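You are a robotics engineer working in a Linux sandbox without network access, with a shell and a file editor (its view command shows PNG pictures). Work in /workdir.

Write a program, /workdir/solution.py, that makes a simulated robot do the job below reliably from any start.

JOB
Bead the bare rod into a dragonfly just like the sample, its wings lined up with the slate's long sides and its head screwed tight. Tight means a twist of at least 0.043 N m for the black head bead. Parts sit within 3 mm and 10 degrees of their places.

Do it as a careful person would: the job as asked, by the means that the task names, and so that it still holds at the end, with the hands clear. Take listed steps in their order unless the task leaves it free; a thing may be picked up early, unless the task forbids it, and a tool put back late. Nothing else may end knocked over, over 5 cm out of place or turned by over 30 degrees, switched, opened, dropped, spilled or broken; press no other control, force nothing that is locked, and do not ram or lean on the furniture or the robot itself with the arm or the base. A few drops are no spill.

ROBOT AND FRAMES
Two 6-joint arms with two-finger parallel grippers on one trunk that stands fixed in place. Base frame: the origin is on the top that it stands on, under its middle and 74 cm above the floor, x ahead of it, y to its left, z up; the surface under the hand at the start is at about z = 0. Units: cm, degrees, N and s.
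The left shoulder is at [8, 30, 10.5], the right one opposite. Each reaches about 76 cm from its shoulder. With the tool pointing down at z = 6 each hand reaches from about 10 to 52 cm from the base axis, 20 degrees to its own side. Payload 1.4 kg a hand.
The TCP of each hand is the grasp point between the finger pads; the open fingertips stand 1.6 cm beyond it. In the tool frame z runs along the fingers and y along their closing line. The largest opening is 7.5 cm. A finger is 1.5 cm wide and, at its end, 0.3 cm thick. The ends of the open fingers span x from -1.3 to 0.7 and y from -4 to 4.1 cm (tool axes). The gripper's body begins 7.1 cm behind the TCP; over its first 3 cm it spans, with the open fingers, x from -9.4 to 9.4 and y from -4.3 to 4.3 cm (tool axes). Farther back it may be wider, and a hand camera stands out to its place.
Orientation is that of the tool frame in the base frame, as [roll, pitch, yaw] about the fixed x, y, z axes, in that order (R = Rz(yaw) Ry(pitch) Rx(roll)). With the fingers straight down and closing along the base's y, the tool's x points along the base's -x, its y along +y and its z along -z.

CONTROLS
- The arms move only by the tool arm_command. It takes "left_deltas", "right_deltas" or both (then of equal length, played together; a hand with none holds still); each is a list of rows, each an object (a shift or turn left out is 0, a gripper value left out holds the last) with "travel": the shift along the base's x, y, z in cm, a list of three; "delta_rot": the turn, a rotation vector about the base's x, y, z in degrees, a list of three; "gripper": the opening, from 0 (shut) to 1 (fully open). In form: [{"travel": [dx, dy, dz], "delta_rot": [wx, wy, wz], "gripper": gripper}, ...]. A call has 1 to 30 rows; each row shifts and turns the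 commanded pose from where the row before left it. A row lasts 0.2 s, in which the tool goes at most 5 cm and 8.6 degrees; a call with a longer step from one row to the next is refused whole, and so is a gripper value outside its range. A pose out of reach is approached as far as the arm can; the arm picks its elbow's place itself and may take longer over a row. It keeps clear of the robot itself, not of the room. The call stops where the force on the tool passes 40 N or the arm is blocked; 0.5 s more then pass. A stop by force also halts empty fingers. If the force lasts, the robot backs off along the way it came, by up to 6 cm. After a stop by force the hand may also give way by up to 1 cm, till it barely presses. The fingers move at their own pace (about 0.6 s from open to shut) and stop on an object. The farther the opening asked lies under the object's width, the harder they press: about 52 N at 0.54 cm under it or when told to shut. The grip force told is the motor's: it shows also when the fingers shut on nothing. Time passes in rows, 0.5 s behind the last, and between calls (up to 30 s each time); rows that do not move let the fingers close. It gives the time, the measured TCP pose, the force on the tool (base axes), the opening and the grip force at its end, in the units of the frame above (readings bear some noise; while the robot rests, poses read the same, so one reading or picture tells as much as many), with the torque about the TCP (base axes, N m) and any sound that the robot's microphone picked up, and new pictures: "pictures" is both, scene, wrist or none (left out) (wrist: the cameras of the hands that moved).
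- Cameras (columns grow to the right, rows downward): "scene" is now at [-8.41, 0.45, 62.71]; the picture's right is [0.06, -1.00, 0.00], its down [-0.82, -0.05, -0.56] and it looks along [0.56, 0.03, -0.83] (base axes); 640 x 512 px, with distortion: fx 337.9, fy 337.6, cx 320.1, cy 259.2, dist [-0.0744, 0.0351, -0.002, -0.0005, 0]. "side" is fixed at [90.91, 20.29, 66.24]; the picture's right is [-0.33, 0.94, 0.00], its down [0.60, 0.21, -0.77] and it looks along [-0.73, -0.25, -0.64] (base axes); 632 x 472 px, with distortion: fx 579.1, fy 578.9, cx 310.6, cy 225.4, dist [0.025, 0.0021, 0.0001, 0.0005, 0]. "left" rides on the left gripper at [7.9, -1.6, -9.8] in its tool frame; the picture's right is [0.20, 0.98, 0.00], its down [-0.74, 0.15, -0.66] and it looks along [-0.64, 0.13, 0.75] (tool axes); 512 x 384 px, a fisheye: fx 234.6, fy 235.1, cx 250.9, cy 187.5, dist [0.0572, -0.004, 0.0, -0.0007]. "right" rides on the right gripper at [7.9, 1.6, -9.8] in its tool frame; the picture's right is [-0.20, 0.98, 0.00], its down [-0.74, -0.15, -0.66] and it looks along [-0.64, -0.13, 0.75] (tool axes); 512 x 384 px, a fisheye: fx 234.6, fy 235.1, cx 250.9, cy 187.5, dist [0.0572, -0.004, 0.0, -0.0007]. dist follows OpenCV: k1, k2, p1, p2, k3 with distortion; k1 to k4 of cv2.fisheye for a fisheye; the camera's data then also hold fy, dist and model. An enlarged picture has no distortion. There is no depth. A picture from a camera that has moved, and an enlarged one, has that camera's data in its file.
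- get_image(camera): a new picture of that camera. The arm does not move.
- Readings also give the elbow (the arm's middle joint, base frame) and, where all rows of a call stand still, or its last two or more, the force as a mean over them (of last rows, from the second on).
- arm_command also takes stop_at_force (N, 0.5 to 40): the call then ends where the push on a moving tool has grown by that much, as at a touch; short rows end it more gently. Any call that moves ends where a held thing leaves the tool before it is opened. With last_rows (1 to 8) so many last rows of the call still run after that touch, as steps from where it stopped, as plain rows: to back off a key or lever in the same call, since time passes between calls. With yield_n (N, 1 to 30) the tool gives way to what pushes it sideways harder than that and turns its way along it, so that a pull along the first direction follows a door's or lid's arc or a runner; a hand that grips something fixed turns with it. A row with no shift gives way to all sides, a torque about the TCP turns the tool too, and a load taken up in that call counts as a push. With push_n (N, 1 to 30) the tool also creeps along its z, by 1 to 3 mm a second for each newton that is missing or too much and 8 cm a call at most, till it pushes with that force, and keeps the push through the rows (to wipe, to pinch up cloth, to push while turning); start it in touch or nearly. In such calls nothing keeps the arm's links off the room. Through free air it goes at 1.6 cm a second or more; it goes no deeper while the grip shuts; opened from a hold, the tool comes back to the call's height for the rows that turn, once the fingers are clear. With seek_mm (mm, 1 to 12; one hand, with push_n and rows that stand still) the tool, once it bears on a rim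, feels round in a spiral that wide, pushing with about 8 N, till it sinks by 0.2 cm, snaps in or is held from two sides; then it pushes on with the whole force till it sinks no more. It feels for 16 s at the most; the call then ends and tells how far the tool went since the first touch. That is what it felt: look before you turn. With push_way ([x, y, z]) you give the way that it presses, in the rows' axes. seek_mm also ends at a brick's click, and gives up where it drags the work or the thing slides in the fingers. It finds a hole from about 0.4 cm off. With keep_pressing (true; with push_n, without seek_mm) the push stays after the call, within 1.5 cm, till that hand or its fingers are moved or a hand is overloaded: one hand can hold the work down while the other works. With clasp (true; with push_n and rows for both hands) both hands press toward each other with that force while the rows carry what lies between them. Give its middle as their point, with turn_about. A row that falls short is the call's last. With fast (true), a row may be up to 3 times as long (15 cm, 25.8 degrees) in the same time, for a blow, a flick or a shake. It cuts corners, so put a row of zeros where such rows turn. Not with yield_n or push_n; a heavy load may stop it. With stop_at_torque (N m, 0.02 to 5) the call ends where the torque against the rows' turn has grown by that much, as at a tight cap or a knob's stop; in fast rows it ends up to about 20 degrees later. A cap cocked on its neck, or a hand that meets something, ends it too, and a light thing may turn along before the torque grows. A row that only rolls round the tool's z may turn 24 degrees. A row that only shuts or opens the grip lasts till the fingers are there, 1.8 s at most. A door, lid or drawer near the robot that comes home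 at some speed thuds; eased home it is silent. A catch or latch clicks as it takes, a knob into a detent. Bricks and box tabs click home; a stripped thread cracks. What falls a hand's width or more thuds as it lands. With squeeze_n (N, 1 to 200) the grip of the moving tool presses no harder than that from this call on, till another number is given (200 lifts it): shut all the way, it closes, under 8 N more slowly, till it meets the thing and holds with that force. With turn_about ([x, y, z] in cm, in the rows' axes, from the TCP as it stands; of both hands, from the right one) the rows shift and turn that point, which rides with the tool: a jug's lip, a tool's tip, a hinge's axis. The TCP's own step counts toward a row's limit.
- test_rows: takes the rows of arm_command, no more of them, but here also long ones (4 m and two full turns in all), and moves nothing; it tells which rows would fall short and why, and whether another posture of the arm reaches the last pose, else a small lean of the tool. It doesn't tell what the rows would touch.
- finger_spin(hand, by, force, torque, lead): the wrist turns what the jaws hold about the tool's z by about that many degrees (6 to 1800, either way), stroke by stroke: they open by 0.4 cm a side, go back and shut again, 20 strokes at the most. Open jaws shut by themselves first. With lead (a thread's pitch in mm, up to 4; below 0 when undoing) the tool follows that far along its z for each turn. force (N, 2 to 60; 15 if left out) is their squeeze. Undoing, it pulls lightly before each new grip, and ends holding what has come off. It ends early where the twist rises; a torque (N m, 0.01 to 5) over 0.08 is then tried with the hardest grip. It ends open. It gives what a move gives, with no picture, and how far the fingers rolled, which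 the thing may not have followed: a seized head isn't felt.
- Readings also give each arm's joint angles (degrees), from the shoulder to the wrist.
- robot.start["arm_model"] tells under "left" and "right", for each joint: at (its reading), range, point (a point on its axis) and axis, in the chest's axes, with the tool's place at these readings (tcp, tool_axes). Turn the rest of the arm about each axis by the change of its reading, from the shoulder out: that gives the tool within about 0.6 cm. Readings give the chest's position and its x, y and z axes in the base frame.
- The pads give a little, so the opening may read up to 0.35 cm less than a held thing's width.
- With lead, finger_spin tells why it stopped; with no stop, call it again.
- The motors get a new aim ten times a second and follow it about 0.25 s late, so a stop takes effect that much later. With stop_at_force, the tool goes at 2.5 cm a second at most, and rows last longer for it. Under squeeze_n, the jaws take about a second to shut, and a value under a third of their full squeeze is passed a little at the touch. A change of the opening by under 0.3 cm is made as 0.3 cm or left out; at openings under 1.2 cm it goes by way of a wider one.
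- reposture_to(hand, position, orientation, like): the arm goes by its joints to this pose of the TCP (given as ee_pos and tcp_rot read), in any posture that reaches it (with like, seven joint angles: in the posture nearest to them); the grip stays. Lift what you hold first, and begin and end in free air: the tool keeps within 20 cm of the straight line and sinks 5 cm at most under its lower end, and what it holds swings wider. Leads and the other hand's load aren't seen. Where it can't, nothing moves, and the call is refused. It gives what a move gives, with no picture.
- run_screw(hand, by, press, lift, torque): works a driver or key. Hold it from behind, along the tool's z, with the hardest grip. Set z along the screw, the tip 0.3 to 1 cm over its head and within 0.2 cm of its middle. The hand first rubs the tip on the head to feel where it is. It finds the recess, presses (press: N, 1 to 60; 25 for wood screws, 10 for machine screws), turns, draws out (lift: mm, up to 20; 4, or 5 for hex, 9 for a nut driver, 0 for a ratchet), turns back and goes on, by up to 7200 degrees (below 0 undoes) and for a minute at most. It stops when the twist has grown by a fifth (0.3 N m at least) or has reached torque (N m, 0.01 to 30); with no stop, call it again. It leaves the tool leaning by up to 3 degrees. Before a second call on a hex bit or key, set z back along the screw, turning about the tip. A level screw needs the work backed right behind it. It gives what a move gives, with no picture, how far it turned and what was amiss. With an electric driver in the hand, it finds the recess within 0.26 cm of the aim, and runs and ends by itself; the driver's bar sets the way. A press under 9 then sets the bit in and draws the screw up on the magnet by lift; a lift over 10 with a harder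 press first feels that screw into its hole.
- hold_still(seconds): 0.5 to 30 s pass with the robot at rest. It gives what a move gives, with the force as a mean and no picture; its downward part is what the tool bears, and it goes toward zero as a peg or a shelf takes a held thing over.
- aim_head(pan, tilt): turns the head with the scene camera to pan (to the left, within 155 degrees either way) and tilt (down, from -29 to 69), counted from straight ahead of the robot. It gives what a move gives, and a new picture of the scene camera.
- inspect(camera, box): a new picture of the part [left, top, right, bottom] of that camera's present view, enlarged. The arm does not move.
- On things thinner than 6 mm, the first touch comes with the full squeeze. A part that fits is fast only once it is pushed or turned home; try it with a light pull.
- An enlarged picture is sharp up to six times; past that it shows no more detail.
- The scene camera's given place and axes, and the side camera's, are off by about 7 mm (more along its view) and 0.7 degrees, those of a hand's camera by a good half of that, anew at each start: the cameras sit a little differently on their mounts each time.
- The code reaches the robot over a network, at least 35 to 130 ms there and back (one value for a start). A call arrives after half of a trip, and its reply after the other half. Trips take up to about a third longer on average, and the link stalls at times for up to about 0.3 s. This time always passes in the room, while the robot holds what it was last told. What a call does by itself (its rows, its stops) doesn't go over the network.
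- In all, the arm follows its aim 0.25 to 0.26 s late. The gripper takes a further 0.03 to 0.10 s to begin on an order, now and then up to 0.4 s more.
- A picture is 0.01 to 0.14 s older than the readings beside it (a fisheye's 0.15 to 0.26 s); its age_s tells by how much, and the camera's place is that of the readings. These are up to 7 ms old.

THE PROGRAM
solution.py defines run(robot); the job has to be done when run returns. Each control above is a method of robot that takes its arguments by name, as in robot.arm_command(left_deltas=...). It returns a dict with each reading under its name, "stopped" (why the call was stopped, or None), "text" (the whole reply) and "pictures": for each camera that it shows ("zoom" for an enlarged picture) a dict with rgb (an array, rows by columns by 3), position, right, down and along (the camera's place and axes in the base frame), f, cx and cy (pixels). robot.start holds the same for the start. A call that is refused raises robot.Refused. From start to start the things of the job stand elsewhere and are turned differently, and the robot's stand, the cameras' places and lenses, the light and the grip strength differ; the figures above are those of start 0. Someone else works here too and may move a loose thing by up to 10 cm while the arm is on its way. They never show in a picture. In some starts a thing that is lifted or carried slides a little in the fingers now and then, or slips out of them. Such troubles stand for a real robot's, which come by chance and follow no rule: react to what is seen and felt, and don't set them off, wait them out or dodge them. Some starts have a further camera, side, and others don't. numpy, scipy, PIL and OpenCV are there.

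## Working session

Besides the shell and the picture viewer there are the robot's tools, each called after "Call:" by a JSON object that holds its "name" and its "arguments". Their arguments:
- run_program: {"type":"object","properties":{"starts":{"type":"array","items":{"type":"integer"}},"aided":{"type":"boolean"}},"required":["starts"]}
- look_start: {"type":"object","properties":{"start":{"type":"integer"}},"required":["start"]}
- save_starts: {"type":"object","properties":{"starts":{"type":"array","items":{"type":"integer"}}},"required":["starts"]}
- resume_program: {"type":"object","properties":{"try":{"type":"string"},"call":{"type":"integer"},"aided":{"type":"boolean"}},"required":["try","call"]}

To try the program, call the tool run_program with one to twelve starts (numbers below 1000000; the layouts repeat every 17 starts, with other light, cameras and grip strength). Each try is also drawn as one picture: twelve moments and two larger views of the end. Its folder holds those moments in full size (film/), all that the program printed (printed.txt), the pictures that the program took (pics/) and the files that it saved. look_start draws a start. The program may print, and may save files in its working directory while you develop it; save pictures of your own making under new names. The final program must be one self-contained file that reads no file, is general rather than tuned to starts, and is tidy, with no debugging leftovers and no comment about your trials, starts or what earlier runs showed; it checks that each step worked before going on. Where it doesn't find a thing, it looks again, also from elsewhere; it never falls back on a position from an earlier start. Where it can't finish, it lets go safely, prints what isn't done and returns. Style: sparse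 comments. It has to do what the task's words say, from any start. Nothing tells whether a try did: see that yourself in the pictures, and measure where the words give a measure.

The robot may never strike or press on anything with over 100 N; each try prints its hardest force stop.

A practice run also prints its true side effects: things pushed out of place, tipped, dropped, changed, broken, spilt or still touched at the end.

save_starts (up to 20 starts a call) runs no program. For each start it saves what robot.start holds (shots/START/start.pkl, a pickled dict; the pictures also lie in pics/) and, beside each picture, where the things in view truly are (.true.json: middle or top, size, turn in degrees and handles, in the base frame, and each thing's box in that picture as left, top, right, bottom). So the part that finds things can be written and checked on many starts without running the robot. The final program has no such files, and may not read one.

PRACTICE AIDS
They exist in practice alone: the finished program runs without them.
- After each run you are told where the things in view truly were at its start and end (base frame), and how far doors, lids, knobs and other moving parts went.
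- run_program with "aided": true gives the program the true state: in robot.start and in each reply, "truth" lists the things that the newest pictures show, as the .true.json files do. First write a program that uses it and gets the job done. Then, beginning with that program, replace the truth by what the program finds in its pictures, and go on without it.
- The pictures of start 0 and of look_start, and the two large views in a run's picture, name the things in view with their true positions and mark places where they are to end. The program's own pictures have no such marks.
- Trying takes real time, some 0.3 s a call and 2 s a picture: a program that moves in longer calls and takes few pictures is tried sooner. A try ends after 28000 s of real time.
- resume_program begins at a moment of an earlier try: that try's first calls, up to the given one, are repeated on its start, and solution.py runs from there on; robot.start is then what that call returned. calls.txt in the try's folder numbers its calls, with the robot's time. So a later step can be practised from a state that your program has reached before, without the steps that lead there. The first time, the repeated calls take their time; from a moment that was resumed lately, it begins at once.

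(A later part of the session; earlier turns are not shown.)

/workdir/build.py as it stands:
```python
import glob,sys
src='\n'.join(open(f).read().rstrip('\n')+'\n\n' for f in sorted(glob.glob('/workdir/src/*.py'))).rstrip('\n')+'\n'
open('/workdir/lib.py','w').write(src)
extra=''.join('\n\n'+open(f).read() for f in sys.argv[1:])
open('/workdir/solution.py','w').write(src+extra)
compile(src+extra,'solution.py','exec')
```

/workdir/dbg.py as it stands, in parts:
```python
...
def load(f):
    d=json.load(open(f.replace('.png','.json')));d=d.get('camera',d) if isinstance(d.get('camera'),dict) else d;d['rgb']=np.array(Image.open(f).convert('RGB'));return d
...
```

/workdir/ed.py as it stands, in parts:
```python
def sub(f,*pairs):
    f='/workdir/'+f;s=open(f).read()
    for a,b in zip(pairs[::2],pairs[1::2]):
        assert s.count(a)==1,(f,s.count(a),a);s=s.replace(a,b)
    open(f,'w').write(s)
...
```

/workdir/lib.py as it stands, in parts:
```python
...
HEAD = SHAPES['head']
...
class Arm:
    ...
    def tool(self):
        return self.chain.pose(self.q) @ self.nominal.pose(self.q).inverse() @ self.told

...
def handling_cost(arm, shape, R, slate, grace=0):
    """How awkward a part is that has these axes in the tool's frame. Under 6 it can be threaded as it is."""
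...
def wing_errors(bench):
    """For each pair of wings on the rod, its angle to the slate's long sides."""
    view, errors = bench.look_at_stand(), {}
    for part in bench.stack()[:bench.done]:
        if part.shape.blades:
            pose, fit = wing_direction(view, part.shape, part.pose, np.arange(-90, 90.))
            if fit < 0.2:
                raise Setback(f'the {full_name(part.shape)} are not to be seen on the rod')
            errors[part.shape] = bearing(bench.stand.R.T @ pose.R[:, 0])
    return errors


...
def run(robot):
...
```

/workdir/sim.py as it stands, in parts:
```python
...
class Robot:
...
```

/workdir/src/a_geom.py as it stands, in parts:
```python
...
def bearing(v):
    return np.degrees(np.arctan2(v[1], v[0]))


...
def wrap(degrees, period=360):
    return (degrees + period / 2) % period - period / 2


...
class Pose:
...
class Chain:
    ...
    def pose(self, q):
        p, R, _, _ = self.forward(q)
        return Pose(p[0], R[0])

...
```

```bash
cd /workdir && cat src/b_vision.py
```

```text
# ---------------------------------------------------------------- the things, and how to see them


@dataclass(eq=False)
class Shape:
    """A convex solid about its middle. Its colour is a hue with a spread, 'dark', 'pale', 'beaded' or 'cool'."""
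    name: str
    points: np.ndarray
    colour: object
    blades: tuple = ()

    def __post_init__(self):
        self.radius, self.height = self.points[:, 0].max(), np.ptp(self.points[:, 2])
        self.whole = self  # of wings, the shape whose silhouette takes in the blades as well as the hub


def lathe(profile):
    radii, heights = np.array(profile).T
    rings = np.exp(2j * np.pi * np.arange(48) / 48) * radii[:, None]
    return np.c_[rings.real.ravel(), rings.imag.ravel(), np.repeat(heights, 48)]


def block(size):
    return (np.array(list(np.ndindex(2, 2, 2))) - 0.5) * size


def barrel(name, diameter, height, colour):
    r, h = diameter / 2, height / 2
    half = [(0.975 * r, 0.45 * h), (0.91 * r, 0.81 * h), (0.84 * r, 0.94 * h), (0.72 * r, h)]
    return Shape(name, lathe([(r, 0)] + half + [(a, -b) for a, b in half]), colour)


def wing_pair(name, colour, blade_colour, spans, tops, bottoms):
    blade = np.array([(x, y, z) for edge in (tops, bottoms) for x, z in zip(spans, edge) for y in (-0.08, 0.08)])
    hub = barrel(name, 1.5, 1.2, colour)
    hub.blades = tuple(Shape('blade', blade * [side, 1, 1], colour) for side in (1, -1))
    hub.whole = Shape(name, hub.points, blade_colour, hub.blades)
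    return hub


def rod_shape(length):
    """The rod's free length, below its tip."""
    return Shape('rod', lathe([(0.2, -length), (0.2, -0.18), (0.07, 0)]), (43, 11))


SHAPES = {s.name: s for s in (
    barrel('purple', 1.3, 1.6, (275, 22)), barrel('blue', 1.5, 1.4, (225, 16)), barrel('green', 1.5, 1.4, (118, 26)),
    barrel('orange', 1.7, 1.4, (23, 9)), barrel('gold', 1.8, 1.0, (44, 9)), barrel('teal', 2.2, 1.6, (176, 20)),
    barrel('red', 1.5, 1.4, (2, 9)), barrel('yellow', 1.5, 1.4, (44, 9)),
    wing_pair('pink', (335, 15), (335, 15), (0.75, 1.8, 2.6, 3.4, 4.1, 4.75, 5.2, 5.35),
              (0.12, 0.27, 0.34, 0.31, 0.15, -0.16, -0.6, -0.9), (-0.17, -0.85, -1.3, -1.58, -1.68, -1.6, -1.38, -1.15)),
    wing_pair('white', 'pale', 'beaded', (0.75, 1.75, 2.65, 3.6, 4.5, 5.3, 5.9, 6.35, 6.55),
              (0.13, 0.66, 1.08, 1.39, 1.57, 1.58, 1.44, 1.2, 1), (-0.17, -0.32, -0.42, -0.42, -0.31, -0.07, 0.22, 0.55, 0.8)),
    Shape('head', lathe([(0.62, -1), (0.96, -0.78), (1.08, -0.3), (1.1, 0.05), (1.06, 0.4), (0.86, 0.83), (0.3, 1.02)]),
          'dark'))}
HEAD = SHAPES['head']
BELT_DOTS, BELT_RADIUS, BELT_HEIGHT = 22, 1.11, 0.05
BOARD_SIZE, SLATE_SIZE = np.array([62, 29, 1.0]), np.array([11, 8, 1.25])
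SLATE_TOP, ROD_LENGTH, THREAD_LENGTH = 2.8, 15.2, 0.6
FELT = Shape('felt', block([60.4, 27.4, 0]), 'cool')
SLATE = Shape('slate', block(SLATE_SIZE) - Z * SLATE_SIZE / 2, 'cool')
BOARD = Shape('board', block(BOARD_SIZE) - Z * BOARD_SIZE / 2, None)
PIN, POST = barrel('pin', 0.4, 0.6, None), barrel('post', 1.5, 1.8, None)


def axes_along(axis):
    return turn_between(Z, axis + 1e-9 * X)


class View:
    """A picture with its camera: pose.R holds the right, down and forward axes."""

    def __init__(self, picture, pose=None):
        self.rgb = np.asarray(picture['rgb'], np.float32) / 255
        self.pose = pose or camera_pose(picture)
        self.f = np.array([picture['f'], picture.get('fy', picture['f'])])
        self.centre = np.array([picture['cx'], picture['cy']], float)
        self.model, self.dist = picture.get('model'), picture.get('dist')
        self.size = np.array(self.rgb.shape[1::-1])
        smooth = cv2.GaussianBlur(self.rgb, (0, 0), 0.9)
        self.hsv = cv2.cvtColor(smooth, cv2.COLOR_RGB2HSV)
        self.lab = cv2.cvtColor(smooth, cv2.COLOR_RGB2Lab) * np.float32([0.7, 1, 1])
        self.likenesses = {}

    def pixels(self, points):
        local = self.pose.into(points)
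        flat, k = local[..., :2] / np.maximum(local[..., 2:], 1e-3), self.dist
        r = norm(flat, axis=-1, keepdims=True) + 1e-9
        if self.model == 'fisheye':
            a = np.arctan(r)
            flat = flat / r * a * np.polyval([*k[::-1], 1], a * a)
        elif self.model:
            flat = flat * np.polyval([k[4], k[1], k[0], 1], np.minimum(r * r, 2))
        return flat * self.f + self.centre

    def on_level(self, pixels, z):
        """Where the rays through pixels of an enlarged picture reach the height z."""
        flat = (np.asarray(pixels) - self.centre) / self.f
        rays = flat @ self.pose.R.T[:2] + self.pose.R[:, 2]
        return self.pose.p + rays * (z - self.pose.p[2]) / rays[..., 2:]

    def around(self, point, reach):
        """The part of an enlarged picture within reach of a point."""
        half = reach * self.scale_at(point)
        low = np.clip(self.pixels(point) - half, 0, self.size - 8).astype(int)
        cx, cy = self.centre - low
        rgb = self.rgb[low[1]:low[1] + int(2 * half), low[0]:low[0] + int(2 * half)]
        return View({'rgb': rgb * 255, 'f': self.f[0], 'cx': cx, 'cy': cy}, self.pose)

    def scale_at(self, point):
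        return self.f[0] / self.pose.into(point)[2]

    def likeness(self, shape):
        """How well each pixel fits the shape's colour, from 0 to 1."""
        if shape.colour not in self.likenesses:
            hue, saturation, value = self.hsv.transpose(2, 0, 1)
            if shape.colour == 'dark':
                fit = np.clip(1.4 - value / 0.45, 0, 1) * np.clip(1.5 - saturation * value / 0.12, 0, 1)
            elif shape.colour == 'pale':
                fit = np.clip(1.2 - saturation / 0.4, 0, 1) * np.clip(value / 0.15 - 1, 0, 1)
            elif shape.colour == 'beaded':
                disc, shade = cv2.getStructuringElement(cv2.MORPH_ELLIPSE, (11, 11)), np.log(value + 0.1)
                grain = cv2.morphologyEx(shade, cv2.MORPH_CLOSE, disc) - cv2.morphologyEx(shade, cv2.MORPH_OPEN, disc)
                fit = np.clip(cv2.morphologyEx(grain, cv2.MORPH_CLOSE, disc) / 0.3, 0, 1) * np.clip(2 - saturation / 0.2, 0, 1)
            elif shape.colour == 'cool':
                fit = cv2.blur(np.log((self.rgb[..., 2] + 0.05) / (self.rgb[..., 0] + 0.05)), (3, 3))
            else:
                fit = saturation * np.exp(-0.5 * np.square((wrap(hue - shape.colour[0]) / shape.colour[1]) ** 2))
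                fit *= np.clip(saturation * value / 0.03 - 0.4, 0, 1)
            self.likenesses[shape.colour] = fit.astype(np.float32)
        return self.likenesses[shape.colour]


def camera_pose(picture):
    axes = np.array([picture[k] for k in ('right', 'down', 'along')]).T
    return Pose(np.array(picture['position'], float), turn(turn_of(axes)))


def sample(image, pixels):
    pixels = np.asarray(pixels, np.float32)
    return cv2.remap(image, pixels[..., 0], pixels[..., 1], cv2.INTER_LINEAR, borderMode=cv2.BORDER_REPLICATE)


def rim(view, solid, pose, count):
    """Points on a convex solid's silhouette, with their outward normals in the picture."""
    points = pose.out(solid.points)
    pixels = view.pixels(points)
    hull = cv2.convexHull(pixels.astype(np.float32), returnPoints=False)[:, 0]
    hull = np.r_[hull, hull[0]]
    sides = np.diff(pixels[hull], axis=0)
    lengths = norm(sides, axis=1)
    if solid.name == 'rod':
        low = solid.points[hull, 2] < -0.3
        lengths = lengths * np.where(low[1:] & low[:-1], 0, np.where(low[1:] | low[:-1], 1, 1 + 1.5 * solid.height))
    ends = np.r_[0, np.cumsum(lengths + 1e-9)]
    where = np.interp((np.arange(count) + 0.5) / count * ends[-1], ends, np.arange(len(hull)))
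    i, share = where.astype(int), where[:, None] % 1
    return points[hull[i]] * (1 - share) + points[hull[i + 1]] * share, unit(sides[i, ::-1] * [1, -1])


def outline(view, shape, pose, hidden=None, count=72):
    """The part of the shape's silhouette that is in sight."""
    rims = [rim(view, solid, pose, count) for solid in (shape, *shape.blades * (shape.whole is shape))]
    spots, normals = map(np.vstack, zip(*rims))
    pixels = view.pixels(spots)
    seen = np.all((pixels > 2) & (pixels < view.size - 3), axis=1)
    if len(rims) > 1:
        beyond = pixels @ normals.T - np.sum(pixels * normals, 1)
        seen &= beyond.reshape(len(spots), len(rims), count).max(2).min(1) > -0.5
    if hidden:
        seen &= ~hidden(spots - pose.p)
    return (spots[seen], normals[seen]) if seen.sum() > 12 else (spots, normals)


def strength(gradient):
    return gradient / (gradient + 1.5)


def search(view, shape, guess, reach, hidden=None, depths=(1,), pitches=(0,), count=2):
    """The best few places for the shape within reach of the guess, across the line of sight."""
    shrink = min(1, 22 / view.scale_at(guess.p) * (2 if shape.name == 'rod' else 1))
    lab, colour = (cv2.resize(a, None, fx=shrink, fy=shrink, interpolation=cv2.INTER_AREA)
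                   for a in (view.lab, view.likeness(shape)))
    lab = cv2.GaussianBlur(lab, (0, 0), 0.7)
    gx, gy = cv2.Sobel(lab, -1, 1, 0) / 8, cv2.Sobel(lab, -1, 0, 1) / 8
    slopes = [norm(gx * float(np.cos(a)) + gy * float(np.sin(a)), axis=2) for a in np.arange(8) * np.pi / 8]
    edges = [strength(np.maximum(slopes[k] - slopes[k - 4], 0)) for k in range(8)]
    half = int(reach * view.scale_at(guess.p) * shrink) + 2
    grid = np.dstack(np.meshgrid(*[np.arange(-half, half + 1, dtype=np.float32)] * 2))

    def window(image, pixel):
        shift = np.float32([[1, 0, pixel[0] - half], [0, 1, pixel[1] - half]])
        return cv2.warpAffine(image, shift, grid.shape[:2], flags=cv2.INTER_LINEAR | cv2.WARP_INVERSE_MAP)

    poses = [Pose(view.pose.p + (guess.p - view.pose.p) * depth, guess.R @ turn(Y * pitch))
             for depth in depths for pitch in pitches]
    scores = []
    for pose in poses:
        spots, normals = outline(view, shape, pose, hidden, 48)
        pixels = (view.pixels(spots) + 0.5) * shrink - 0.5
        total = sum(window(edges[round(bearing(n) / 22.5) % 8], p) + window(colour, p - 2 * n)
                    - 0.7 * window(colour, p + 2 * n) for p, n in zip(pixels, normals))
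        scores.append(total / len(spots) - 0.12 * (norm(grid, axis=2) / half) ** 2)
    scores, found = np.array(scores), []
    for _ in range(count):
        k, row, column = np.unravel_index(scores.argmax(), scores.shape)
        offset = grid[row, column]
        found.append(poses[k].shifted(view.pose.R[:, :2] @ offset / shrink / view.scale_at(poses[k].p)))
        scores[:, norm(grid - offset, axis=2) < 5] = -9
    return found


def find_edges(view, shape, pixels, normals, span):
    """For each silhouette pixel: how far out the likeliest edge lies, and how clear it is."""
    steps = np.arange(-span - 3, span + 3.1, 0.5)
    line = pixels[:, None] + normals[:, None] * steps[:, None]
    side = normals[:, None, ::-1] * [1.5, -1.5]
    lab, colour = (sum(sample(a, line + k * side) for k in (-1, 0, 1)) / 3 for a in (view.lab, view.likeness(shape)))
    slope = norm(lab[:, 7:-5] - lab[:, 5:-7], axis=2)
    fall = colour[:, :-12] - colour[:, 12:]
    gate = np.clip(0.6 + 2 * fall, 0.1, 1) if shape.colour in ('dark', 'pale', 'beaded') else np.clip(0.12 + 3 * fall, 0.02, 1)
    steps = steps[6:-6]
    best = (np.sqrt(slope) * gate * np.exp(-0.4 * (steps / span) ** 2)).argmax(1)
    rows = np.arange(len(best))
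    return steps[best], strength(slope[rows, best]) * gate[rows, best] * (np.abs(steps[best]) < span)


def refine(view, shape, start, prior, depth_spread, lean_spread, hidden=None, slack=0.06):
    """Fits the silhouette to the picture's edges. Gives the pose and the share of it that they confirm."""
    sight = unit(prior.p - view.pose.p)
    pull = np.zeros((4, 6))
    pull[0, :3], pull[1:, 3:] = sight / depth_spread, (prior.R / np.radians(lean_spread)).T
    pose, rough = start, max(2.0, round(slack * view.scale_at(start.p)))
    for span in (1.5 * rough, rough, rough, 3, 2.5, 2.5):
        spots, normals = outline(view, shape, pose, hidden)
        pixels = view.pixels(spots)
        gaps, clarity = find_edges(view, shape, pixels, normals, span)
        by_shift = np.stack([np.sum((view.pixels(spots + 0.01 * e) - pixels) * normals, 1) for e in (X, Y, Z)], 1) * 100
        J = np.hstack([by_shift, np.cross(spots - pose.p, by_shift)])
        astray = pull @ np.r_[prior.p - pose.p, np.radians(turn_of(prior.R @ pose.R.T))]
        step = np.zeros(6)
        for width in (span, span / 2, span / 3):
            weight = 0.6 * np.sqrt(clarity) / (1 + ((gaps - J @ step) / width) ** 2)
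            step = np.linalg.lstsq(np.vstack([J * weight[:, None], pull]), np.r_[gaps * weight, astray], rcond=None)[0]
        pose = Pose(pose.p + step[:3], turn(np.degrees(step[3:])) @ pose.R)
    return pose, np.mean(clarity * np.exp(-((gaps - J @ step) / 1.6) ** 2))


def tint(view, shape, pose, hidden=None):
    """The mean colour likeness inside the silhouette."""
    spots, normals = outline(view, shape, pose, hidden)
    inward = normals[:, None] * np.array([[0.2], [0.4], [0.6]]) * min(shape.radius, 0.6) * view.scale_at(pose.p)
    return float(sample(view.likeness(shape), view.pixels(spots)[:, None] - inward).mean())


def on_belt(angles, heights=0):
    ring = BELT_RADIUS * np.exp(1j * np.radians(angles))
    return np.stack(np.broadcast_arrays(ring.real, ring.imag, BELT_HEIGHT + heights), -1)


def fit_belt(view, start, prior, depth_spread, lean_spread):
    """The head's pose from its belt of gold dots, with a dot on its x axis, and the number of dots that fit."""
    pitch, pose, sight = 360 / BELT_DOTS, start, unit(start.p - view.pose.p)
    for _ in range(2):
        angles = bearing(pose.into(view.pose.p)) + np.arange(-68, 68.1, 0.5)
        heights = np.arange(-0.45, 0.45, 0.01)
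        pixels = view.pixels(pose.out(on_belt(angles, heights[:, None])))
        strip = sample(view.lab[..., 2], pixels)
        peaks = cv2.GaussianBlur(strip, (0, 0), 6, sigmaY=8) - cv2.GaussianBlur(strip, (0, 0), 16, sigmaY=8)
        tops = (peaks == cv2.dilate(peaks, np.ones((181, 41)))) & (peaks > max(0.5, 0.25 * peaks.max()))
        tops[:, :18] = tops[:, -18:] = False
        rows, columns = np.nonzero(tops)
        if len(rows) < 4:
            return start, 0
        beat = np.exp(2j * np.pi * angles[columns] / pitch - ((angles[columns] - angles.mean()) / 30) ** 2)
        phase = np.angle(beat.sum()) / 2 / np.pi * pitch
        dots = on_belt(np.round((angles[columns] - phase) / pitch) * pitch)
        base, scale = pose @ Pose(0 * Z, turn(Z * phase)), view.scale_at(pose.p)

        def moved(x):
            return Pose(base.p + x[:3], turn(x[3:]) @ base.R)

        def misfit(x):
            trial = moved(x)
            return np.r_[(view.pixels(trial.out(dots)) - pixels[rows, columns]).ravel() / scale / 0.012,
                         np.cross(trial.p - start.p, sight) / 0.04, (trial.p - prior.p) @ sight / depth_spread,
                         np.cross(trial.R[:, 2], prior.R[:, 2]) / np.radians(lean_spread)]

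        fit = least_squares(misfit, np.zeros(6), loss='cauchy', f_scale=2, x_scale=[1, 1, 1, 50, 50, 50])
        pose, count = moved(fit.x), int(np.sum(norm(fit.fun[:2 * len(dots)].reshape(-1, 2), axis=1) < 3))
    return (pose, count) if count >= 4 else (start, 0)


def locate(view, shape, guess, reach, depth_spread, lean_spread, hidden=None):
    """The shape's pose near the guess, and a score from 0 to 1."""
    span = depth_spread / norm(guess.p - view.pose.p)
    depths = 1 + 0.05 * np.arange(-round(span / 0.035), round(span / 0.035) + 1) if shape.name != 'rod' else (1,)
    pitches = np.linspace(-1.5, 1.5, 7) * np.max(lean_spread) if shape.blades and shape.whole is shape else (0,)
    fits = []
    for start in search(view, shape, guess, reach, hidden, depths, pitches):
        pose, score = refine(view, shape, start, guess, depth_spread, lean_spread, hidden)
        score *= min(1, tint(view, shape, pose, hidden) / 0.3)
        if shape is HEAD and view.scale_at(pose.p) > 40:
            pose, dots = fit_belt(view, pose, guess, depth_spread, lean_spread)
            score += 0.04 * dots
        fits.append((pose, score))
    return max(fits, key=lambda fit: fit[1])


def hole_contrast(view, shape, pose):
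    """How much darker the middle of the end that faces the camera is than the ring around it."""
    eye = unit(pose.into(view.pose.p))
    end = np.sign(eye[2]) * shape.height / 2
    inner, outer = (sample(view.hsv[..., 2], view.pixels(pose.out(lathe([(r, end)])))[None]) for r in (0.1, 0.45))
    return (1 - np.median(inner) / (np.median(outer) + 0.01)) * min(1, abs(eye[2]) / 0.35)


def orient_head(view, pose):
    """The belt gives the head's axis, and the hole its lower end. Gives the pose and how clear the belt is."""
    near, eye, scale = view.around(pose.p, 1.8), unit(view.pose.p - pose.p), view.scale_at(pose.p)
    disc = cv2.getStructuringElement(cv2.MORPH_ELLIPSE, (int(0.5 * scale) | 1,) * 2)
    dots = cv2.GaussianBlur(cv2.morphologyEx(near.lab[..., 2], cv2.MORPH_TOPHAT, disc), (0, 0), 0.09 * scale)
    axes = np.array([np.sin(a) * heading(b) + np.cos(a) * Z for a in np.radians(np.arange(12, 91, 3)) for b in range(0, 360, 4)])
    axes, angles = axes @ axes_along(eye).T, np.radians(np.arange(-60, 61, 4))[:, None]
    fronts = unit(eye - axes * (axes @ eye)[:, None])
    arcs = pose.p + BELT_RADIUS * (fronts[:, None] * np.cos(angles) + np.cross(axes, fronts)[:, None] * np.sin(angles))
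    scores = np.sqrt(sample(dots, near.pixels(arcs)) + 1e-3).mean(1) ** 2
    axis = axes[scores.argmax()]
    if axis @ eye < 0.3:
        axis = axis * np.sign(axis @ pose.R[:, 2] + 1e-9)
    elif pit_contrast(near, Pose(pose.p + axis, axes_along(axis))) > 0.45:
        axis = -axis
    return Pose(pose.p, axes_along(axis)), min(1, scores.max() / 6)


def pit_contrast(view, face):
    """How much darker the darkest spot near the middle of a face is than all around it."""
    middles = np.dstack(np.meshgrid(*[np.linspace(-0.3, 0.3, 11)] * 2, 0)).reshape(-1, 1, 3)
    inner, outer = (sample(view.hsv[..., 2], view.pixels(face.out(middles + lathe([(r, 0)])))) for r in (0.08, 0.36))
    return np.max(1 - (inner.mean(1) + 0.01) / (np.percentile(outer, 15, axis=1) + 0.01))


def agreement(view, shape, pose):
    """How well edges and colours bear the silhouette out just where it is."""
    spots, normals = outline(view, shape, pose, count=48)
    pixels, step = view.pixels(spots)[None], max(1, view.scale_at(pose.p) / 25)

    def change(image, way):
        return sample(image, pixels + step * way)[0] - sample(image, pixels - step * way)[0]

    slope = norm(change(view.lab, normals), axis=1) - norm(change(view.lab, normals[:, ::-1] * [1, -1]), axis=1)
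    return np.mean(strength(np.maximum(slope, 0) / 2) - change(view.likeness(shape), 2 * normals))


def wing_direction(view, shape, hub, yaws=np.arange(-90, 90, 1.5)):
    """The hub's pose, turned about its axis until the blades fit, and how well they do."""
    poses = [hub @ Pose(0 * Z, turn(Z * yaw)) for yaw in yaws]
    scores = [np.mean([agreement(view, blade, pose) for blade in shape.blades]) for pose in poses]
    return poses[np.argmax(scores)], max(scores) - np.median(scores)


def rivals(shape):
    return [other for other in SHAPES.values() if other.colour == shape.colour]


def identify(view, shape, expected, reach, depth_spread, lean_spread):
    """The pose of a loose bead that may stand, lean or lie, and its score."""
    if shape is HEAD:
        pose = search(view, shape, expected, reach, count=1)[0]
        for _ in range(2):
            pose, belt = orient_head(view, pose)
            pose, score = refine(view, shape, pose, Pose(expected.p, pose.R), depth_spread, 0.5)
        if view.scale_at(pose.p) > 40:
            pose, _ = fit_belt(view, pose, pose, depth_spread, 4)
        return pose, (score + 0.4 * belt) * min(1, tint(view, shape, pose) / 0.3)
    axes = [Z] + [heading(a) for a in range(0, 180, 30)] + [unit(heading(a) + 1.3 * Z) for a in range(0, 360, 90)]
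    fits = []
    for guess in [expected] + [Pose(expected.p, axes_along(axis)) for axis in axes if angle(axis, expected.R[:, 2]) > 10]:
        start = search(view, shape, guess, reach, count=1)[0]
        pose, score = refine(view, shape, start, guess, depth_spread, lean_spread if guess is expected else 10)
        score = (score + 0.4 * hole_contrast(view, shape, pose)) * min(1, tint(view, shape, pose) / 0.3)
        fits.append((pose, score + (0.12 if guess is expected else -0.08 * (0.3 < abs(pose.R[2, 2]) < 0.97))))
    return max(fits, key=lambda fit: fit[1])


def at_rest(pose):
    """The pose with its axis set exactly upright or level, where it nearly is."""
    axis = pose.R[:, 2]
    for exact in (Z, -Z, unit(axis * [1, 1, 0])):
        if angle(axis, exact) < 18:
            return pose.turned(turn_between(axis, exact), pose.p)
    return pose
```

```bash
cd /workdir && cat src/d_survey.py; cat sim.py sim2.py fake.py; nproc; free -g
```

```text
# ---------------------------------------------------------------- the table as the head camera sees it


def mosaic(robot, lens, half_width, f=1550):
    """One sharp picture of the table, pieced together from enlarged ones."""
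    local = lens.pose.into([[x, y, 0] for x in (1, 84) for y in (-half_width, half_width)] + [[64, 0, 21]])
    flat = local[:, :2] / local[:, 2:] * f
    low, size = flat.min(0), np.ptp(flat, axis=0).astype(int)
    canvas = np.zeros((size[1], size[0], 3), np.float32)
    columns, rows = np.ceil(size / (0.92 * lens.size)).astype(int)
    for cell in np.ndindex(columns, rows):
        middle = low + (np.array(cell) + 0.5) * size / [columns, rows]
        tile = enlarge(robot, 'scene', lens, lens.pose.out([*middle, f]), lens.size * lens.f / f)
        scale = f / tile.f
        cv2.warpAffine(tile.rgb * 255, np.c_[np.diag(scale), -low - scale * tile.centre], tuple(size), canvas,
                       borderMode=cv2.BORDER_TRANSPARENT)
    return View({'rgb': canvas, 'f': f, 'cx': -low[0], 'cy': -low[1]}, lens.pose)


@dataclass(eq=False)
class Part:
    shape: Shape
    pose: Pose  # z runs through the hole, x along the wings
    score: float = 1.0
    surveyed: bool = True  # its place is from the head camera


def rectangles(view, z, size):
    """Level poses of the patches of that size, at height z, that are cooler in colour than what lies around."""
    step, corner = 0.2, np.array([-4, -46, z])
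    grid = corner + np.dstack(np.meshgrid(*[np.arange(0, 92, step)] * 2, 0))
    plan = sample(cv2.blur(view.likeness(FELT), (5, 5)), view.pixels(grid))
    plan = cv2.morphologyEx(plan, cv2.MORPH_CLOSE, np.ones((5, 5)))
    plan = cv2.morphologyEx(plan, cv2.MORPH_OPEN, cv2.getStructuringElement(cv2.MORPH_ELLIPSE, (11, 11)))
    fits, found = [], []
    for threshold in np.arange(*np.percentile(plan, [5, 100]), 0.02):
        for contour in cv2.findContours(np.uint8(plan > threshold), cv2.RETR_EXTERNAL, cv2.CHAIN_APPROX_SIMPLE)[0]:
            middle, sides, yaw = cv2.minAreaRect(contour)
            misfit = norm(np.sort(sides)[::-1] * step / size[:2] - 1)
            misfit += 0.5 * (1 - cv2.contourArea(contour) / (np.prod(sides) + 1))
            fits.append((misfit, Pose(corner + np.r_[middle, 0] * step, turn(Z * (yaw + 90 * (sides[1] > sides[0]))))))
    for misfit, pose in sorted(fits, key=lambda fit: fit[0]):
        if misfit < 0.5 and all(norm(pose.p - other.p) > 0.9 * size[1] for other in found):
            found.append(pose)
    return found


def level(pose, z):
    return Pose(np.array([*pose.p[:2], z]), turn(Z * wrap(bearing(pose.R[:, 0]), 180)))


def find_board(view):
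    """The board's pose. Since the board lies level, this also sets the camera's height and slant right."""
    for guess in rectangles(view, BOARD_SIZE[2], np.ptp(FELT.points, axis=0)):
        roughs = [refine(view, FELT, guess.shifted(guess.R @ [x, y, 0]), guess, 2, 2, slack=0.6)[0]
                  for x in (-1.2, 0, 1.2) for y in (-1.2, 0, 1.2)]
        board, score = max((refine(view, FELT, rough, guess, 2, 2, slack=0.2) for rough in roughs), key=lambda fit: fit[1])
        if score > 0.15:
            slant = turn_between(board.R[:, 2], Z)
            board = board.turned(slant, view.pose.p)
            view.pose = view.pose.turned(slant, view.pose.p).shifted(Z * (BOARD_SIZE[2] - board.p[2]))
            return level(board, BOARD_SIZE[2])
    return None


def fit_slate(view, pose):
    for slack in (0.6, 0.6, 0.25):
        pose, score = refine(view, SLATE, pose, pose, 0.05, (1, 1, 5), slack=slack)
        pose = level(Pose(view.on_level(view.pixels(pose.p), SLATE_TOP), pose.R), SLATE_TOP)
    return pose, score


def find_slates(view, board):
    """Poses of the tops of the bare stand and of the sample's, which bears a label."""
    found = []
    for guess in rectangles(view, SLATE_TOP - SLATE_SIZE[2] / 2, SLATE_SIZE + 0.8):
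        pose, score = fit_slate(view, level(guess, SLATE_TOP))
        face = np.dstack(np.meshgrid(np.linspace(-4, 4, 17), [-3, -2.5, -2, 2, 2.5, 3], 0))
        values = sample(view.hsv[..., 2], view.pixels(pose.out(face)))
        if score > 0.25 and floor_under(board, pose.p):
            found.append((np.percentile(values, 85) / (np.percentile(values, 25) + 0.01), pose))
    return [pose for _, pose in sorted(found[:2], key=lambda f: f[0])]


def past_edges(board, point):
    """How far the point lies beyond the board's ends and beyond its sides."""
    return np.abs(board.into(point))[..., :2] - BOARD_SIZE[:2] / 2


def floor_under(board, point):
    return BOARD_SIZE[2] * (past_edges(board, point).max(-1) < 0.4)


def beside_board(board, part):
    """Where a bead on the table seems to reach into the board, shifts it clear."""
    past = past_edges(board, part.pose.p)
    if 0.4 <= past.max() < part.shape.radius + 0.1:
        outward = board.R[:, past.argmax()] * np.sign(board.into(part.pose.p)[past.argmax()])
        part.pose = part.pose.shifted(outward * (part.shape.radius + 0.1 - past.max()))
    return part


def stacked(slate, shapes):
    """The parts as they sit on a slate's rod."""
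    tops = np.cumsum([s.height for s in shapes])
    return [Part(s, slate.shifted(Z * (top - s.height / 2))) for s, top in zip(shapes, tops)]


def blobs(view, shape, free):
    """Pixels that may be the middle of such a bead."""
    scale = view.f[0] / view.pose.p[2] * 0.8
    fit = view.likeness(shape)
    if shape.colour in ('dark', 'pale'):
        value = np.log(view.hsv[..., 2] + 0.1)
        filled = cv2.morphologyEx(value, cv2.MORPH_CLOSE, np.ones((int(0.8 * scale),) * 2))
        near, far = (cv2.blur(filled, (int(k * shape.radius * scale),) * 2) for k in (1.3, 4))
        hole = cv2.blur(filled - value, (int(0.4 * scale),) * 2)
        peaks = (far - near if shape is HEAD else (near - far) * hole) * cv2.blur(fit, (int(scale),) * 2) * free
        least = 0.05 if shape is HEAD else 0.02
    else:
        mask = (fit > (0.62 if 15 < shape.colour[0] < 60 else 0.3)) * free
        peaks, least = cv2.GaussianBlur(mask.astype(np.float32), (0, 0), 0.5 * scale), 0.1
    rows, columns = np.nonzero((peaks > least) & (peaks == cv2.dilate(peaks, np.ones((int(2.2 * scale),) * 2))))
    return np.c_[columns, rows][np.argsort(-peaks[rows, columns])]


def find_parts(view, board, fixed, shapes):
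    """Loose parts in the view; the silhouettes of the fixed ones are left out."""
    free = np.zeros(view.rgb.shape[:2], np.uint8)
    ground = view.on_level(np.dstack(np.meshgrid(*[np.arange(0, n, 4) for n in view.size])), 0)
    free |= cv2.resize(np.all(np.abs(ground[..., :2] - [43, 0]) < [40, 45], axis=2).astype(np.uint8), tuple(view.size))
    for part in fixed:
        for solid in (part.shape, *part.shape.blades):
            points = part.pose.out(solid.points)
            if view.pose.into(points)[:, 2].min() > 3:
                hull = cv2.convexHull(view.pixels(points).astype(np.int32))
                cv2.fillConvexPoly(free, hull, 0)
                cv2.polylines(free, [hull], True, 0, int(0.5 * view.scale_at(part.pose.p)) + 1)
    found = []
    for shape in shapes:
        for pixel in blobs(view, shape, free)[:25 if shape is HEAD else 8]:
            rest = 1.9 if shape.blades else shape.height / 2
            middle = view.on_level(pixel, floor_under(board, view.on_level(pixel, rest + 0.8)) + rest)
            near = view.around(middle, 8 if shape.blades else 3)
            if shape.blades:
                pose, score = locate(near, shape, Pose(middle, np.eye(3)), 0.5, 0.3, 2)
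                pose, blades = wing_direction(near, shape, pose)
                score = 0.5 * score + 0.3 * hole_contrast(near, shape, pose) + blades
            elif shape is HEAD and near.around(middle, 1.2).likeness(SHAPES['gold']).max() < 0.35:
                continue
            else:
                pose, score = identify(near, shape, Pose(middle, np.eye(3)), 0.6, 0.2, 2)
            found.append(beside_board(board, Part(shape, at_rest(pose), score)))
    return distinct(found)


def distinct(parts):
    kept = []
    for part in sorted(parts, key=lambda p: -p.score):
        single = part.shape is HEAD or part.shape.blades
        if part.score > 0.3 and all(norm(part.pose.p - k.pose.p) > 1.2 and not (single and k.shape is part.shape) for k in kept):
            kept.append(part)
    return kept


def find_pegs(view, board, parts):
    """The empty pins and posts that stand on the felt."""
    step, half = 0.1, FELT.points.max(0) - 1
    grid = board.out(np.dstack(np.meshgrid(np.arange(-half[0], half[0], step), np.arange(-half[1], half[1], step), 0.3)))
    plan = sample(view.likeness(FELT), view.pixels(grid))
    _, _, boxes, middles = cv2.connectedComponentsWithStats(np.uint8(plan < np.median(plan) - 0.2))
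    pegs = []
    for box, middle in zip(boxes[1:], middles[1:].astype(int)):
        shape, spot = PIN if box[2:4].min() * step < 0.8 else POST, grid[middle[1], middle[0]]
        spot = view.on_level(view.pixels(spot), BOARD_SIZE[2] + shape.height / 2)
        if box[4] > 3 and box[2:4].max() * step < 3.5 and all(norm((p.pose.p - spot)[:2]) > 0.9 for p in parts):
            pegs.append(Part(shape, Pose(spot, np.eye(3))))
    return pegs


def read_stack(view, slate):
    """The parts on a slate's rod from the foot up to the head, and how well the least clear of them fits."""
    length = ROD_LENGTH - THREAD_LENGTH
    head, _ = locate(view, HEAD, slate.shifted(Z * (length + HEAD.height / 2)), 1.5, 0.1, 1)
    axis = (head.p - slate.p) / (length + HEAD.height / 2)
    ring = np.array([heading(bearing(view.pose.p - slate.p) + a) for a in np.linspace(-55, 55, 11)])
    notches, readings = round(length / 0.2), []
    for shift in np.arange(-0.3, 0.35, 0.15):
        best = {0: []}
        for notch in range(notches):
            for shape in [s for s in SHAPES.values() if s is not HEAD and notch in best]:
                heights = shift + 0.2 * notch + shape.height * np.linspace(0.15, 0.7, 5)
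                colour = sample(view.likeness(shape), view.pixels(slate.p + shape.radius * ring + heights[:, None, None] * axis))
                stack = best[notch] + [(shape, np.minimum(colour / (0.95 if shape.colour == 'pale' else 0.4), 1).mean())]
                top = notch + round(shape.height / 0.2)
                best[top] = max(stack, best.get(top, stack), key=stack_fit)
        readings.append(best[notches])
    stack = max(readings, key=stack_fit)
    return [shape for shape, _ in stack] + [HEAD], min(fit for _, fit in stack)


def stack_fit(stack):
    return sum(shape.height * fit - 0.05 for shape, fit in stack)
"""kinematic smoke test: python sim.py layouts..."""
import lib,sys,time,traceback
from fake import *
class V:
    def __init__(s,pose):s.pose=pose
class Robot:
    class Refused(Exception):pass
    def __init__(s,n):
        s.start=Rb.start;s.board,s.stand,s.sample,s.loose=world(n);s.A={k:Arm(Rb,k) for k in('left','right')};s.t=0;s.on=[];s.hits={};s.picks=0
        for a in s.A.values():a.cmd=a.told;a.held=None;a.g=7.5
    def arm_command(s,**k):
        name='left' if 'left_deltas' in k else 'right';a=s.A[name];rows=k[name+'_deltas'];assert 0<len(rows)<=30;s.t+=.2*len(rows)+.6;P=[]
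        for r in rows:
            assert norm(r['travel'])<=5 and norm(r['delta_rot'])<=8.6,r
            a.cmd=Pose(a.cmd.p+r['travel'],turn(r['delta_rot'])@a.cmd.R);P.append(a.cmd);a.g=r.get('gripper',a.g/7.5)*7.5
        q,ok=a.chain.solve(P,a.aim);a.aim=q[-1];Q=[]
        for x in q:a.q=np.clip(a.q,x-STICTION*.95,x+STICTION*.95);Q.append(a.q)
        t=a.chain.pose(a.q)
        if a.held:a.held.pose=t@a.rel
        fixed=FIXTURES+stacked(s.sample,ORDER)+[Part(SLATE,s.sample),TABLE,Part(BOARD,s.board)]+[p for p in s.loose if norm(p.pose.p-t.out(GRIP_POINT))>1 and p is not a.held]
        c=clearance(a,np.array(Q),a.width,fixed).min()
        if c<-.15:s.hits[round(s.t)]=(round(float(c),1),min(fixed,key=lambda p:clearance(a,np.array(Q),a.width,[p]).min()).shape.name)
        if a.g<.1 and not a.held:
            c=[p for p in s.loose+s.on if norm(p.pose.p-t.out(GRIP_POINT))<1]
            a.width=2*c[-1].shape.radius if c else 0
            if c and c[-1] in s.loose:a.held=c[-1];a.rel=t.inverse()@c[-1].pose;a.rel.p[1]=0;s.picks+=1
        elif a.g>.1:
            a.width=a.g;p,a.held=a.held,None
            if p and p.pose.p[2]>10:
                s.loose.remove(p);s.on.append(p);p.pose=Pose(stacked(s.stand,[x.shape for x in s.on])[-1].pose.p,turn(Z*(bearing(p.pose.R[:,0])+12)))
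            elif p:
                ax=p.pose.R[:,2];e=min((Z,-Z,unit(ax*[1,1,0])),key=lambda e:angle(e,ax));p.pose=p.pose.turned(turn_between(ax,e),p.pose.p)
                p.pose=p.pose.shifted(Z*(floor_under(s.board,p.pose.p)-lowest_point(p)))
            if a.g<.6:
                for p in s.on:p.pose.R=s.stand.R
        return {name+'_ee_pos':t.p,name+'_tcp_rot':Rotation.from_matrix(t.R).as_euler('xyz',degrees=True),name+'_joint angles':np.insert(a.q,2,0),name+'_width':a.width,name+'_wrist_force':0*Z,name+'_wrist_torque':0*Z,'stopped':None,'text':'' if ok.all() or norm(a.chain.forward(q)[0]-[p.p for p in P],axis=1).max()<2 else 'out of reach'}
def locate(view,shape,guess,*a):
    if shape.name=='rod':return Pose(W.stand.p+Z*ROD_LENGTH,np.eye(3)),.4
    if shape is SLATE:return guess,.1
    p=min((p for p in W.loose+W.on if p.shape.name==shape.name),key=lambda p:norm(p.pose.p-guess.p),default=None)
    return (Pose(p.pose.p,p.pose.R),.9) if p and norm(p.pose.p-guess.p)<3 else (guess,0)
def survey(b):
    b.park_both();b.board,b.stand,b.sample=W.board,W.stand,W.sample;b.readings=[(ORDER,1)];b.parts=[Part(p.shape,p.pose) for p in W.loose]
lib.locate=lib.identify=locate;lib.read_stack=lambda *a:(ORDER,1);lib.wing_direction=lambda v,s,h,*a:locate(v,s,h)
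Arm.calibrate=Arm.learn=lambda *a,**k:True;Arm.look=lambda a,*k:V(a.tool@a.mount);Bench.survey=survey;Bench.look_at_stand=lambda b:b.park_both()
lib.touch_down=lambda a,d:a.sink(.6)
if __name__=='__main__':
  for n in map(int,sys.argv[1:]):
    W=Robot(n);t0=time.time()
    try:lib.run(W)
    except Exception:traceback.print_exc(limit=-3)
    print('layout',n,'on',len(W.on),'picks',W.picks,f'sim {W.t:.0f} cpu {time.time()-t0:.0f}',list(W.hits.items())[:6],flush=True)
import sim
from sim import *
n,t0,t1=map(int,sys.argv[1:4]);W=sim.W=Robot(n);f=W.arm_command
def g(**k):
    r=f(**k);name='left' if 'left_deltas' in k else 'right';a=W.A[name];me=sys._getframe(1).f_locals['self']
    if W.t>t1:sys.exit()
    if W.t>t0:print(f'{W.t:.0f}',name[0],'/'.join(sys._getframe(i).f_code.co_name for i in(4,3,2)),a.chain.pose(a.q).out(CORNER),a.q.round(1),f'tilt{angle(a.chain.pose(a.q).R[:,2],-Z):.0f}',(sys._getframe(1).f_locals['part'][-1]-a.aim).round(1),r['text'])
    return r
W.arm_command=g;lib.run(W)
from lib import *
import dbg,pickle,lay
ORDER=[SHAPES[n] for n in 'purple blue green blue green orange gold pink teal white gold head'.split()]
def nm(t): return next(n for n in list(SHAPES)+['board','stand','sample'] if n in t['name'])
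class Rb: start=pickle.load(open('/workdir/shots/0/start.pkl','rb'))
def world(s):
    T=lay.truth(s);G={nm(t):t for t in T}
    P=lambda n,z:Pose(np.r_[G[n]['centre'][:2],z],turn(Z*G[n]['yaw']))
    b,st,sa=P('board',1),P('stand',2.8),P('sample',2.8)
    loose=[Part(SHAPES[nm(t)],Pose(np.array(t['centre']),turn(Z*t['yaw'])@turn(X*(t['tilt'] if nm(t)=='head' else t['tilt']%180)))) for t in T if nm(t) in SHAPES]
    return b,st,sa,loose
2
               total        used        free      shared  buff/cache   available
Mem:               3           0           3           0           0           3
Swap:              0           0           0
```

```bash
cd /workdir && python - <<'E'
from ed import *
sub('i_finish','errors[part.shape] = bearing(bench.stand.R.T @ pose.R[:, 0])','errors[part.shape] = wrap(bearing(bench.stand.R.T @ pose.R[:, 0]), 180)')
E
cat ed.py; python build.py; export OMP_NUM_THREADS=1; (python sim.py 3 5 8 > /tmp/s1.txt 2>&1 &); python sim.py 11 2 9 > /tmp/s2.txt 2>&1; sleep 5; cat /tmp/s1.txt /tmp/s2.txt
```

```text
def sub(f,*pairs):
    f='/workdir/'+f;s=open(f).read()
    for a,b in zip(pairs[::2],pairs[1::2]):
        assert s.count(a)==1,(f,s.count(a),a);s=s.replace(a,b)
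    open(f,'w').write(s)
def fn(f,name,new):
    """replace a function or method"""
    import ast
    f='/workdir/'+f;s=open(f).read();L=s.split('\n')
    n=[x for x in ast.walk(ast.parse(s)) if isinstance(x,(ast.FunctionDef,ast.ClassDef)) and x.name==name];assert len(n)==1,name
    L[n[0].lineno-1:n[0].end_lineno]=new.strip('\n').split('\n') if new else []
    import re
    open(f,'w').write(re.sub(r'\n{4,}','\n\n\n','\n'.join(L)))
Setback: the pink wings are out of reach.
Setback: the pink wings are out of reach.
Setback: the pink wings are out of reach.
Setback: the pink wings are out of reach.
layout 3 on 8 picks 8 sim 361 cpu 15 []
Setback: the pink wings are out of reach.
Setback: the pink wings are out of reach.
Setback: the pink wings are out of reach.
Setback: the pink wings are out of reach.
layout 5 on 8 picks 8 sim 413 cpu 17 []
Setback: the pink wings are out of reach.
Setback: the pink wings are out of reach.
Setback: the pink wings are out of reach.
Setback: the pink wings are out of reach.
layout 8 on 8 picks 8 sim 391 cpu 15 []
Setback: the green bead could not be stood up.
Setback: the green bead could not be stood up.
Setback: the green bead could not be stood up.
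Setback: the green bead could not be stood up.
layout 11 on 2 picks 22 sim 574 cpu 43 []
layout 2 on 12 picks 13 sim 777 cpu 27 [(287, (-0.6, 'table'))]
Setback: the pink wings are out of reach.
Setback: the pink wings are out of reach.
Setback: the pink wings are out of reach.
Setback: the pink wings are out of reach.
layout 9 on 8 picks 8 sim 375 cpu 15 []Traceback (most recent call last):
  File "<stdin>", line 2, in <module>
  File "/workdir/ed.py", line 2, in sub
    f='/workdir/'+f;s=open(f).read()
                      ~~~~^^^
FileNotFoundError: [Errno 2] No such file or directory: '/workdir/i_finish'
```

```bash
cd /workdir && python - <<'E'
from ed import *
sub('src/i_finish.py','errors[part.shape] = bearing(bench.stand.R.T @ pose.R[:, 0])','errors[part.shape] = wrap(bearing(bench.stand.R.T @ pose.R[:, 0]), 180)')
E
python build.py; export OMP_NUM_THREADS=1; (python sim.py 3 5 8 9 13 15 16 > /tmp/s1.txt 2>&1 &); cat > t26.py <<'E'
import sim
from sim import *
W=sim.W=Robot(11)
cg=lib.choose_grasp
def g(b,p,*a):
    r=cg(b,p,*a)
    if p.shape.name=='green':print('grasp',p.pose.p.round(1),p.pose.R[:,2].round(2),r and (round(r.cost,1),r.arm.name,r.pose.R[:,2].round(2),r.pose.R[:,1].round(2),handling_cost(r.arm,p.shape,r.pose.R.T@p.pose.R,b.stand)))
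    return r
lib.choose_grasp=g
sd=lib.set_down
N=[0]
def s(b,a):
    print('load',a.load.pose.R[:,2].round(2));sd(b,a);print('set',b.parts[-1].pose.p.round(1),b.parts[-1].pose.R[:,2].round(2),a.tool.R[:,2].round(2),[ (p.pose.p.round(1),p.pose.R[:,2].round(2)) for p in W.loose if p.shape.name=='green'])
    N[0]+=1
    if N[0]>3:sys.exit()
lib.set_down=s
lib.run(W)
E
python t26.py
```

```text
grasp [14.2 11.3  1.7] [0. 0. 1.] (np.float64(1.8), 'right', array([ 0.  ,  0.69, -0.72]), array([-1.,  0.,  0.]), np.float64(0.002796793799528592))
grasp [ 41.8 -13.4   0.7] [-0.02  1.    0.  ] (np.float64(10.9), 'right', array([-0.01,  0.69, -0.72]), array([-1.  , -0.02,  0.  ]), np.float64(9.000000000049962))
load [-0.72  0.    0.69]
set [20.  -0.   1.8] [ 0.42  0.91 -0.  ] [ 0.32  0.69 -0.65] [(array([14.2, 11.3,  1.7]), array([0., 0., 1.])), (array([19.9, -0.1,  1.7]), array([ 0.42,  0.91, -0.  ]))]
grasp [14.2 11.3  1.7] [0. 0. 1.] (np.float64(1.8), 'right', array([ 0.  ,  0.69, -0.72]), array([-1.,  0.,  0.]), np.float64(0.002796793799528592))
grasp [20.  -0.   1.8] [ 0.42  0.91 -0.  ] (np.float64(9.4), 'right', array([ 0.32,  0.69, -0.64]), array([-0.91,  0.42,  0.  ]), np.float64(8.24999999995255))
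load [-0.65  0.    0.76]
set [18.  -0.   1.7] [ 0.37  0.93 -0.  ] [ 0.28  0.7  -0.65] [(array([14.2, 11.3,  1.7]), array([0., 0., 1.])), (array([17.9, -0.1,  1.7]), array([0.37, 0.93, 0.  ]))]
grasp [14.2 11.3  1.7] [0. 0. 1.] (np.float64(1.8), 'right', array([ 0.  ,  0.69, -0.72]), array([-1.,  0.,  0.]), np.float64(0.002796793799528592))
grasp [18.  -0.   1.7] [ 0.37  0.93 -0.  ] (np.float64(9.6), 'right', array([ 0.28,  0.71, -0.64]), array([-0.93,  0.37,  0.  ]), np.float64(8.249999997966555))
load [-0.65  0.    0.76]
set [20.  -0.   1.7] [ 0.42  0.91 -0.  ] [ 0.32  0.68 -0.65] [(array([14.2, 11.3,  1.7]), array([0., 0., 1.])), (array([20. , -0.1,  1.7]), array([0.42, 0.91, 0.  ]))]
grasp [14.2 11.3  1.7] [0. 0. 1.] (np.float64(1.8), 'right', array([ 0.  ,  0.69, -0.72]), array([-1.,  0.,  0.]), np.float64(0.002796793799528592))
grasp [20.  -0.   1.7] [ 0.42  0.91 -0.  ] (np.float64(9.5), 'right', array([ 0.32,  0.69, -0.64]), array([-0.91,  0.42,  0.  ]), np.float64(8.249999998076053))
load [-0.65  0.    0.76]
set [18.  -0.   1.7] [ 0.37  0.93 -0.  ] [ 0.28  0.7  -0.66] [(array([14.2, 11.3,  1.7]), array([0., 0., 1.])), (array([17.9, -0.1,  1.7]), array([0.37, 0.93, 0.  ]))]
```

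```bash
cd /workdir && python - <<'E'
from ed import *
sub('sim.py','return (Pose(p.pose.p,p.pose.R),.9) if p','return (Pose(p.pose.p,p.pose.R*([1,-1,-1] if p.pose.R[:,2]@guess.R[:,2]<0 and p.shape is not HEAD else 1)),.9) if p')
E
export OMP_NUM_THREADS=1; python sim.py 11 10; sleep 100; cat /tmp/s1.txt; python sim2.py 2 275 296
```

```text
layout 11 on 12 picks 15 sim 737 cpu 27 []
layout 10 on 12 picks 15 sim 814 cpu 25 []
layout 3 on 12 picks 12 sim 682 cpu 18 []
layout 5 on 12 picks 12 sim 767 cpu 22 []
layout 8 on 12 picks 12 sim 726 cpu 20 []
layout 9 on 12 picks 12 sim 731 cpu 21 []
layout 13 on 12 picks 13 sim 676 cpu 23 []
layout 15 on 12 picks 14 sim 795 cpu 25 []
layout 16 on 12 picks 12 sim 663 cpu 21 []
279 l travel/follow/play [69.93  4.85  4.1 ] [ 23.2  64.   37.   28.  107.2  43.6] tilt53 [ 0.   0.1 -0.2  0.1  0.   0. ] 
281 l glide/follow/play [71.4   4.23  1.82] [ 23.2  72.5  25.9  29.9 107.2  43.6] tilt54 [-0.   0.1 -0.1  0.  -0.   0. ] 
283 l sink_to/sink/play [71.29  4.27  0.91] [ 23.2  73.3  25.9  29.9 107.2  43.6] tilt53 [-0.   0.1 -0.1  0.  -0.   0. ] 
284 l sink_to/sink/play [71.26  4.29  0.68] [ 23.2  73.5  25.9  29.9 107.2  43.6] tilt53 [-0.   0.1 -0.1  0.  -0.   0. ] 
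285 l pick/grip/play [71.26  4.29  0.68] [ 23.2  73.5  25.9  29.9 107.2  43.6] tilt53 [-0.   0.1 -0.1  0.  -0.   0. ] 
287 l glide/follow/play [70.3  4.7 -0.3] [ 23.2  75.1  22.7  35.  107.2  43.6] tilt50 [-0.   0.1 -0.1  0.1 -0.   0. ] 
289 l glide/follow/play [68.97  5.27  3.42] [ 23.2  64.9  34.5  33.1 107.2  43.6] tilt50 [-0.   0.1  0.1  0.  -0.   0. ] 
296 l travel/follow/play [15.97 -1.93  4.94] [ 72.5 -17.5 145.6   1.7  89.8  -0.1] tilt50 [ 0.1  0.1  0.1 -0.1  0.2  0.1] 
```

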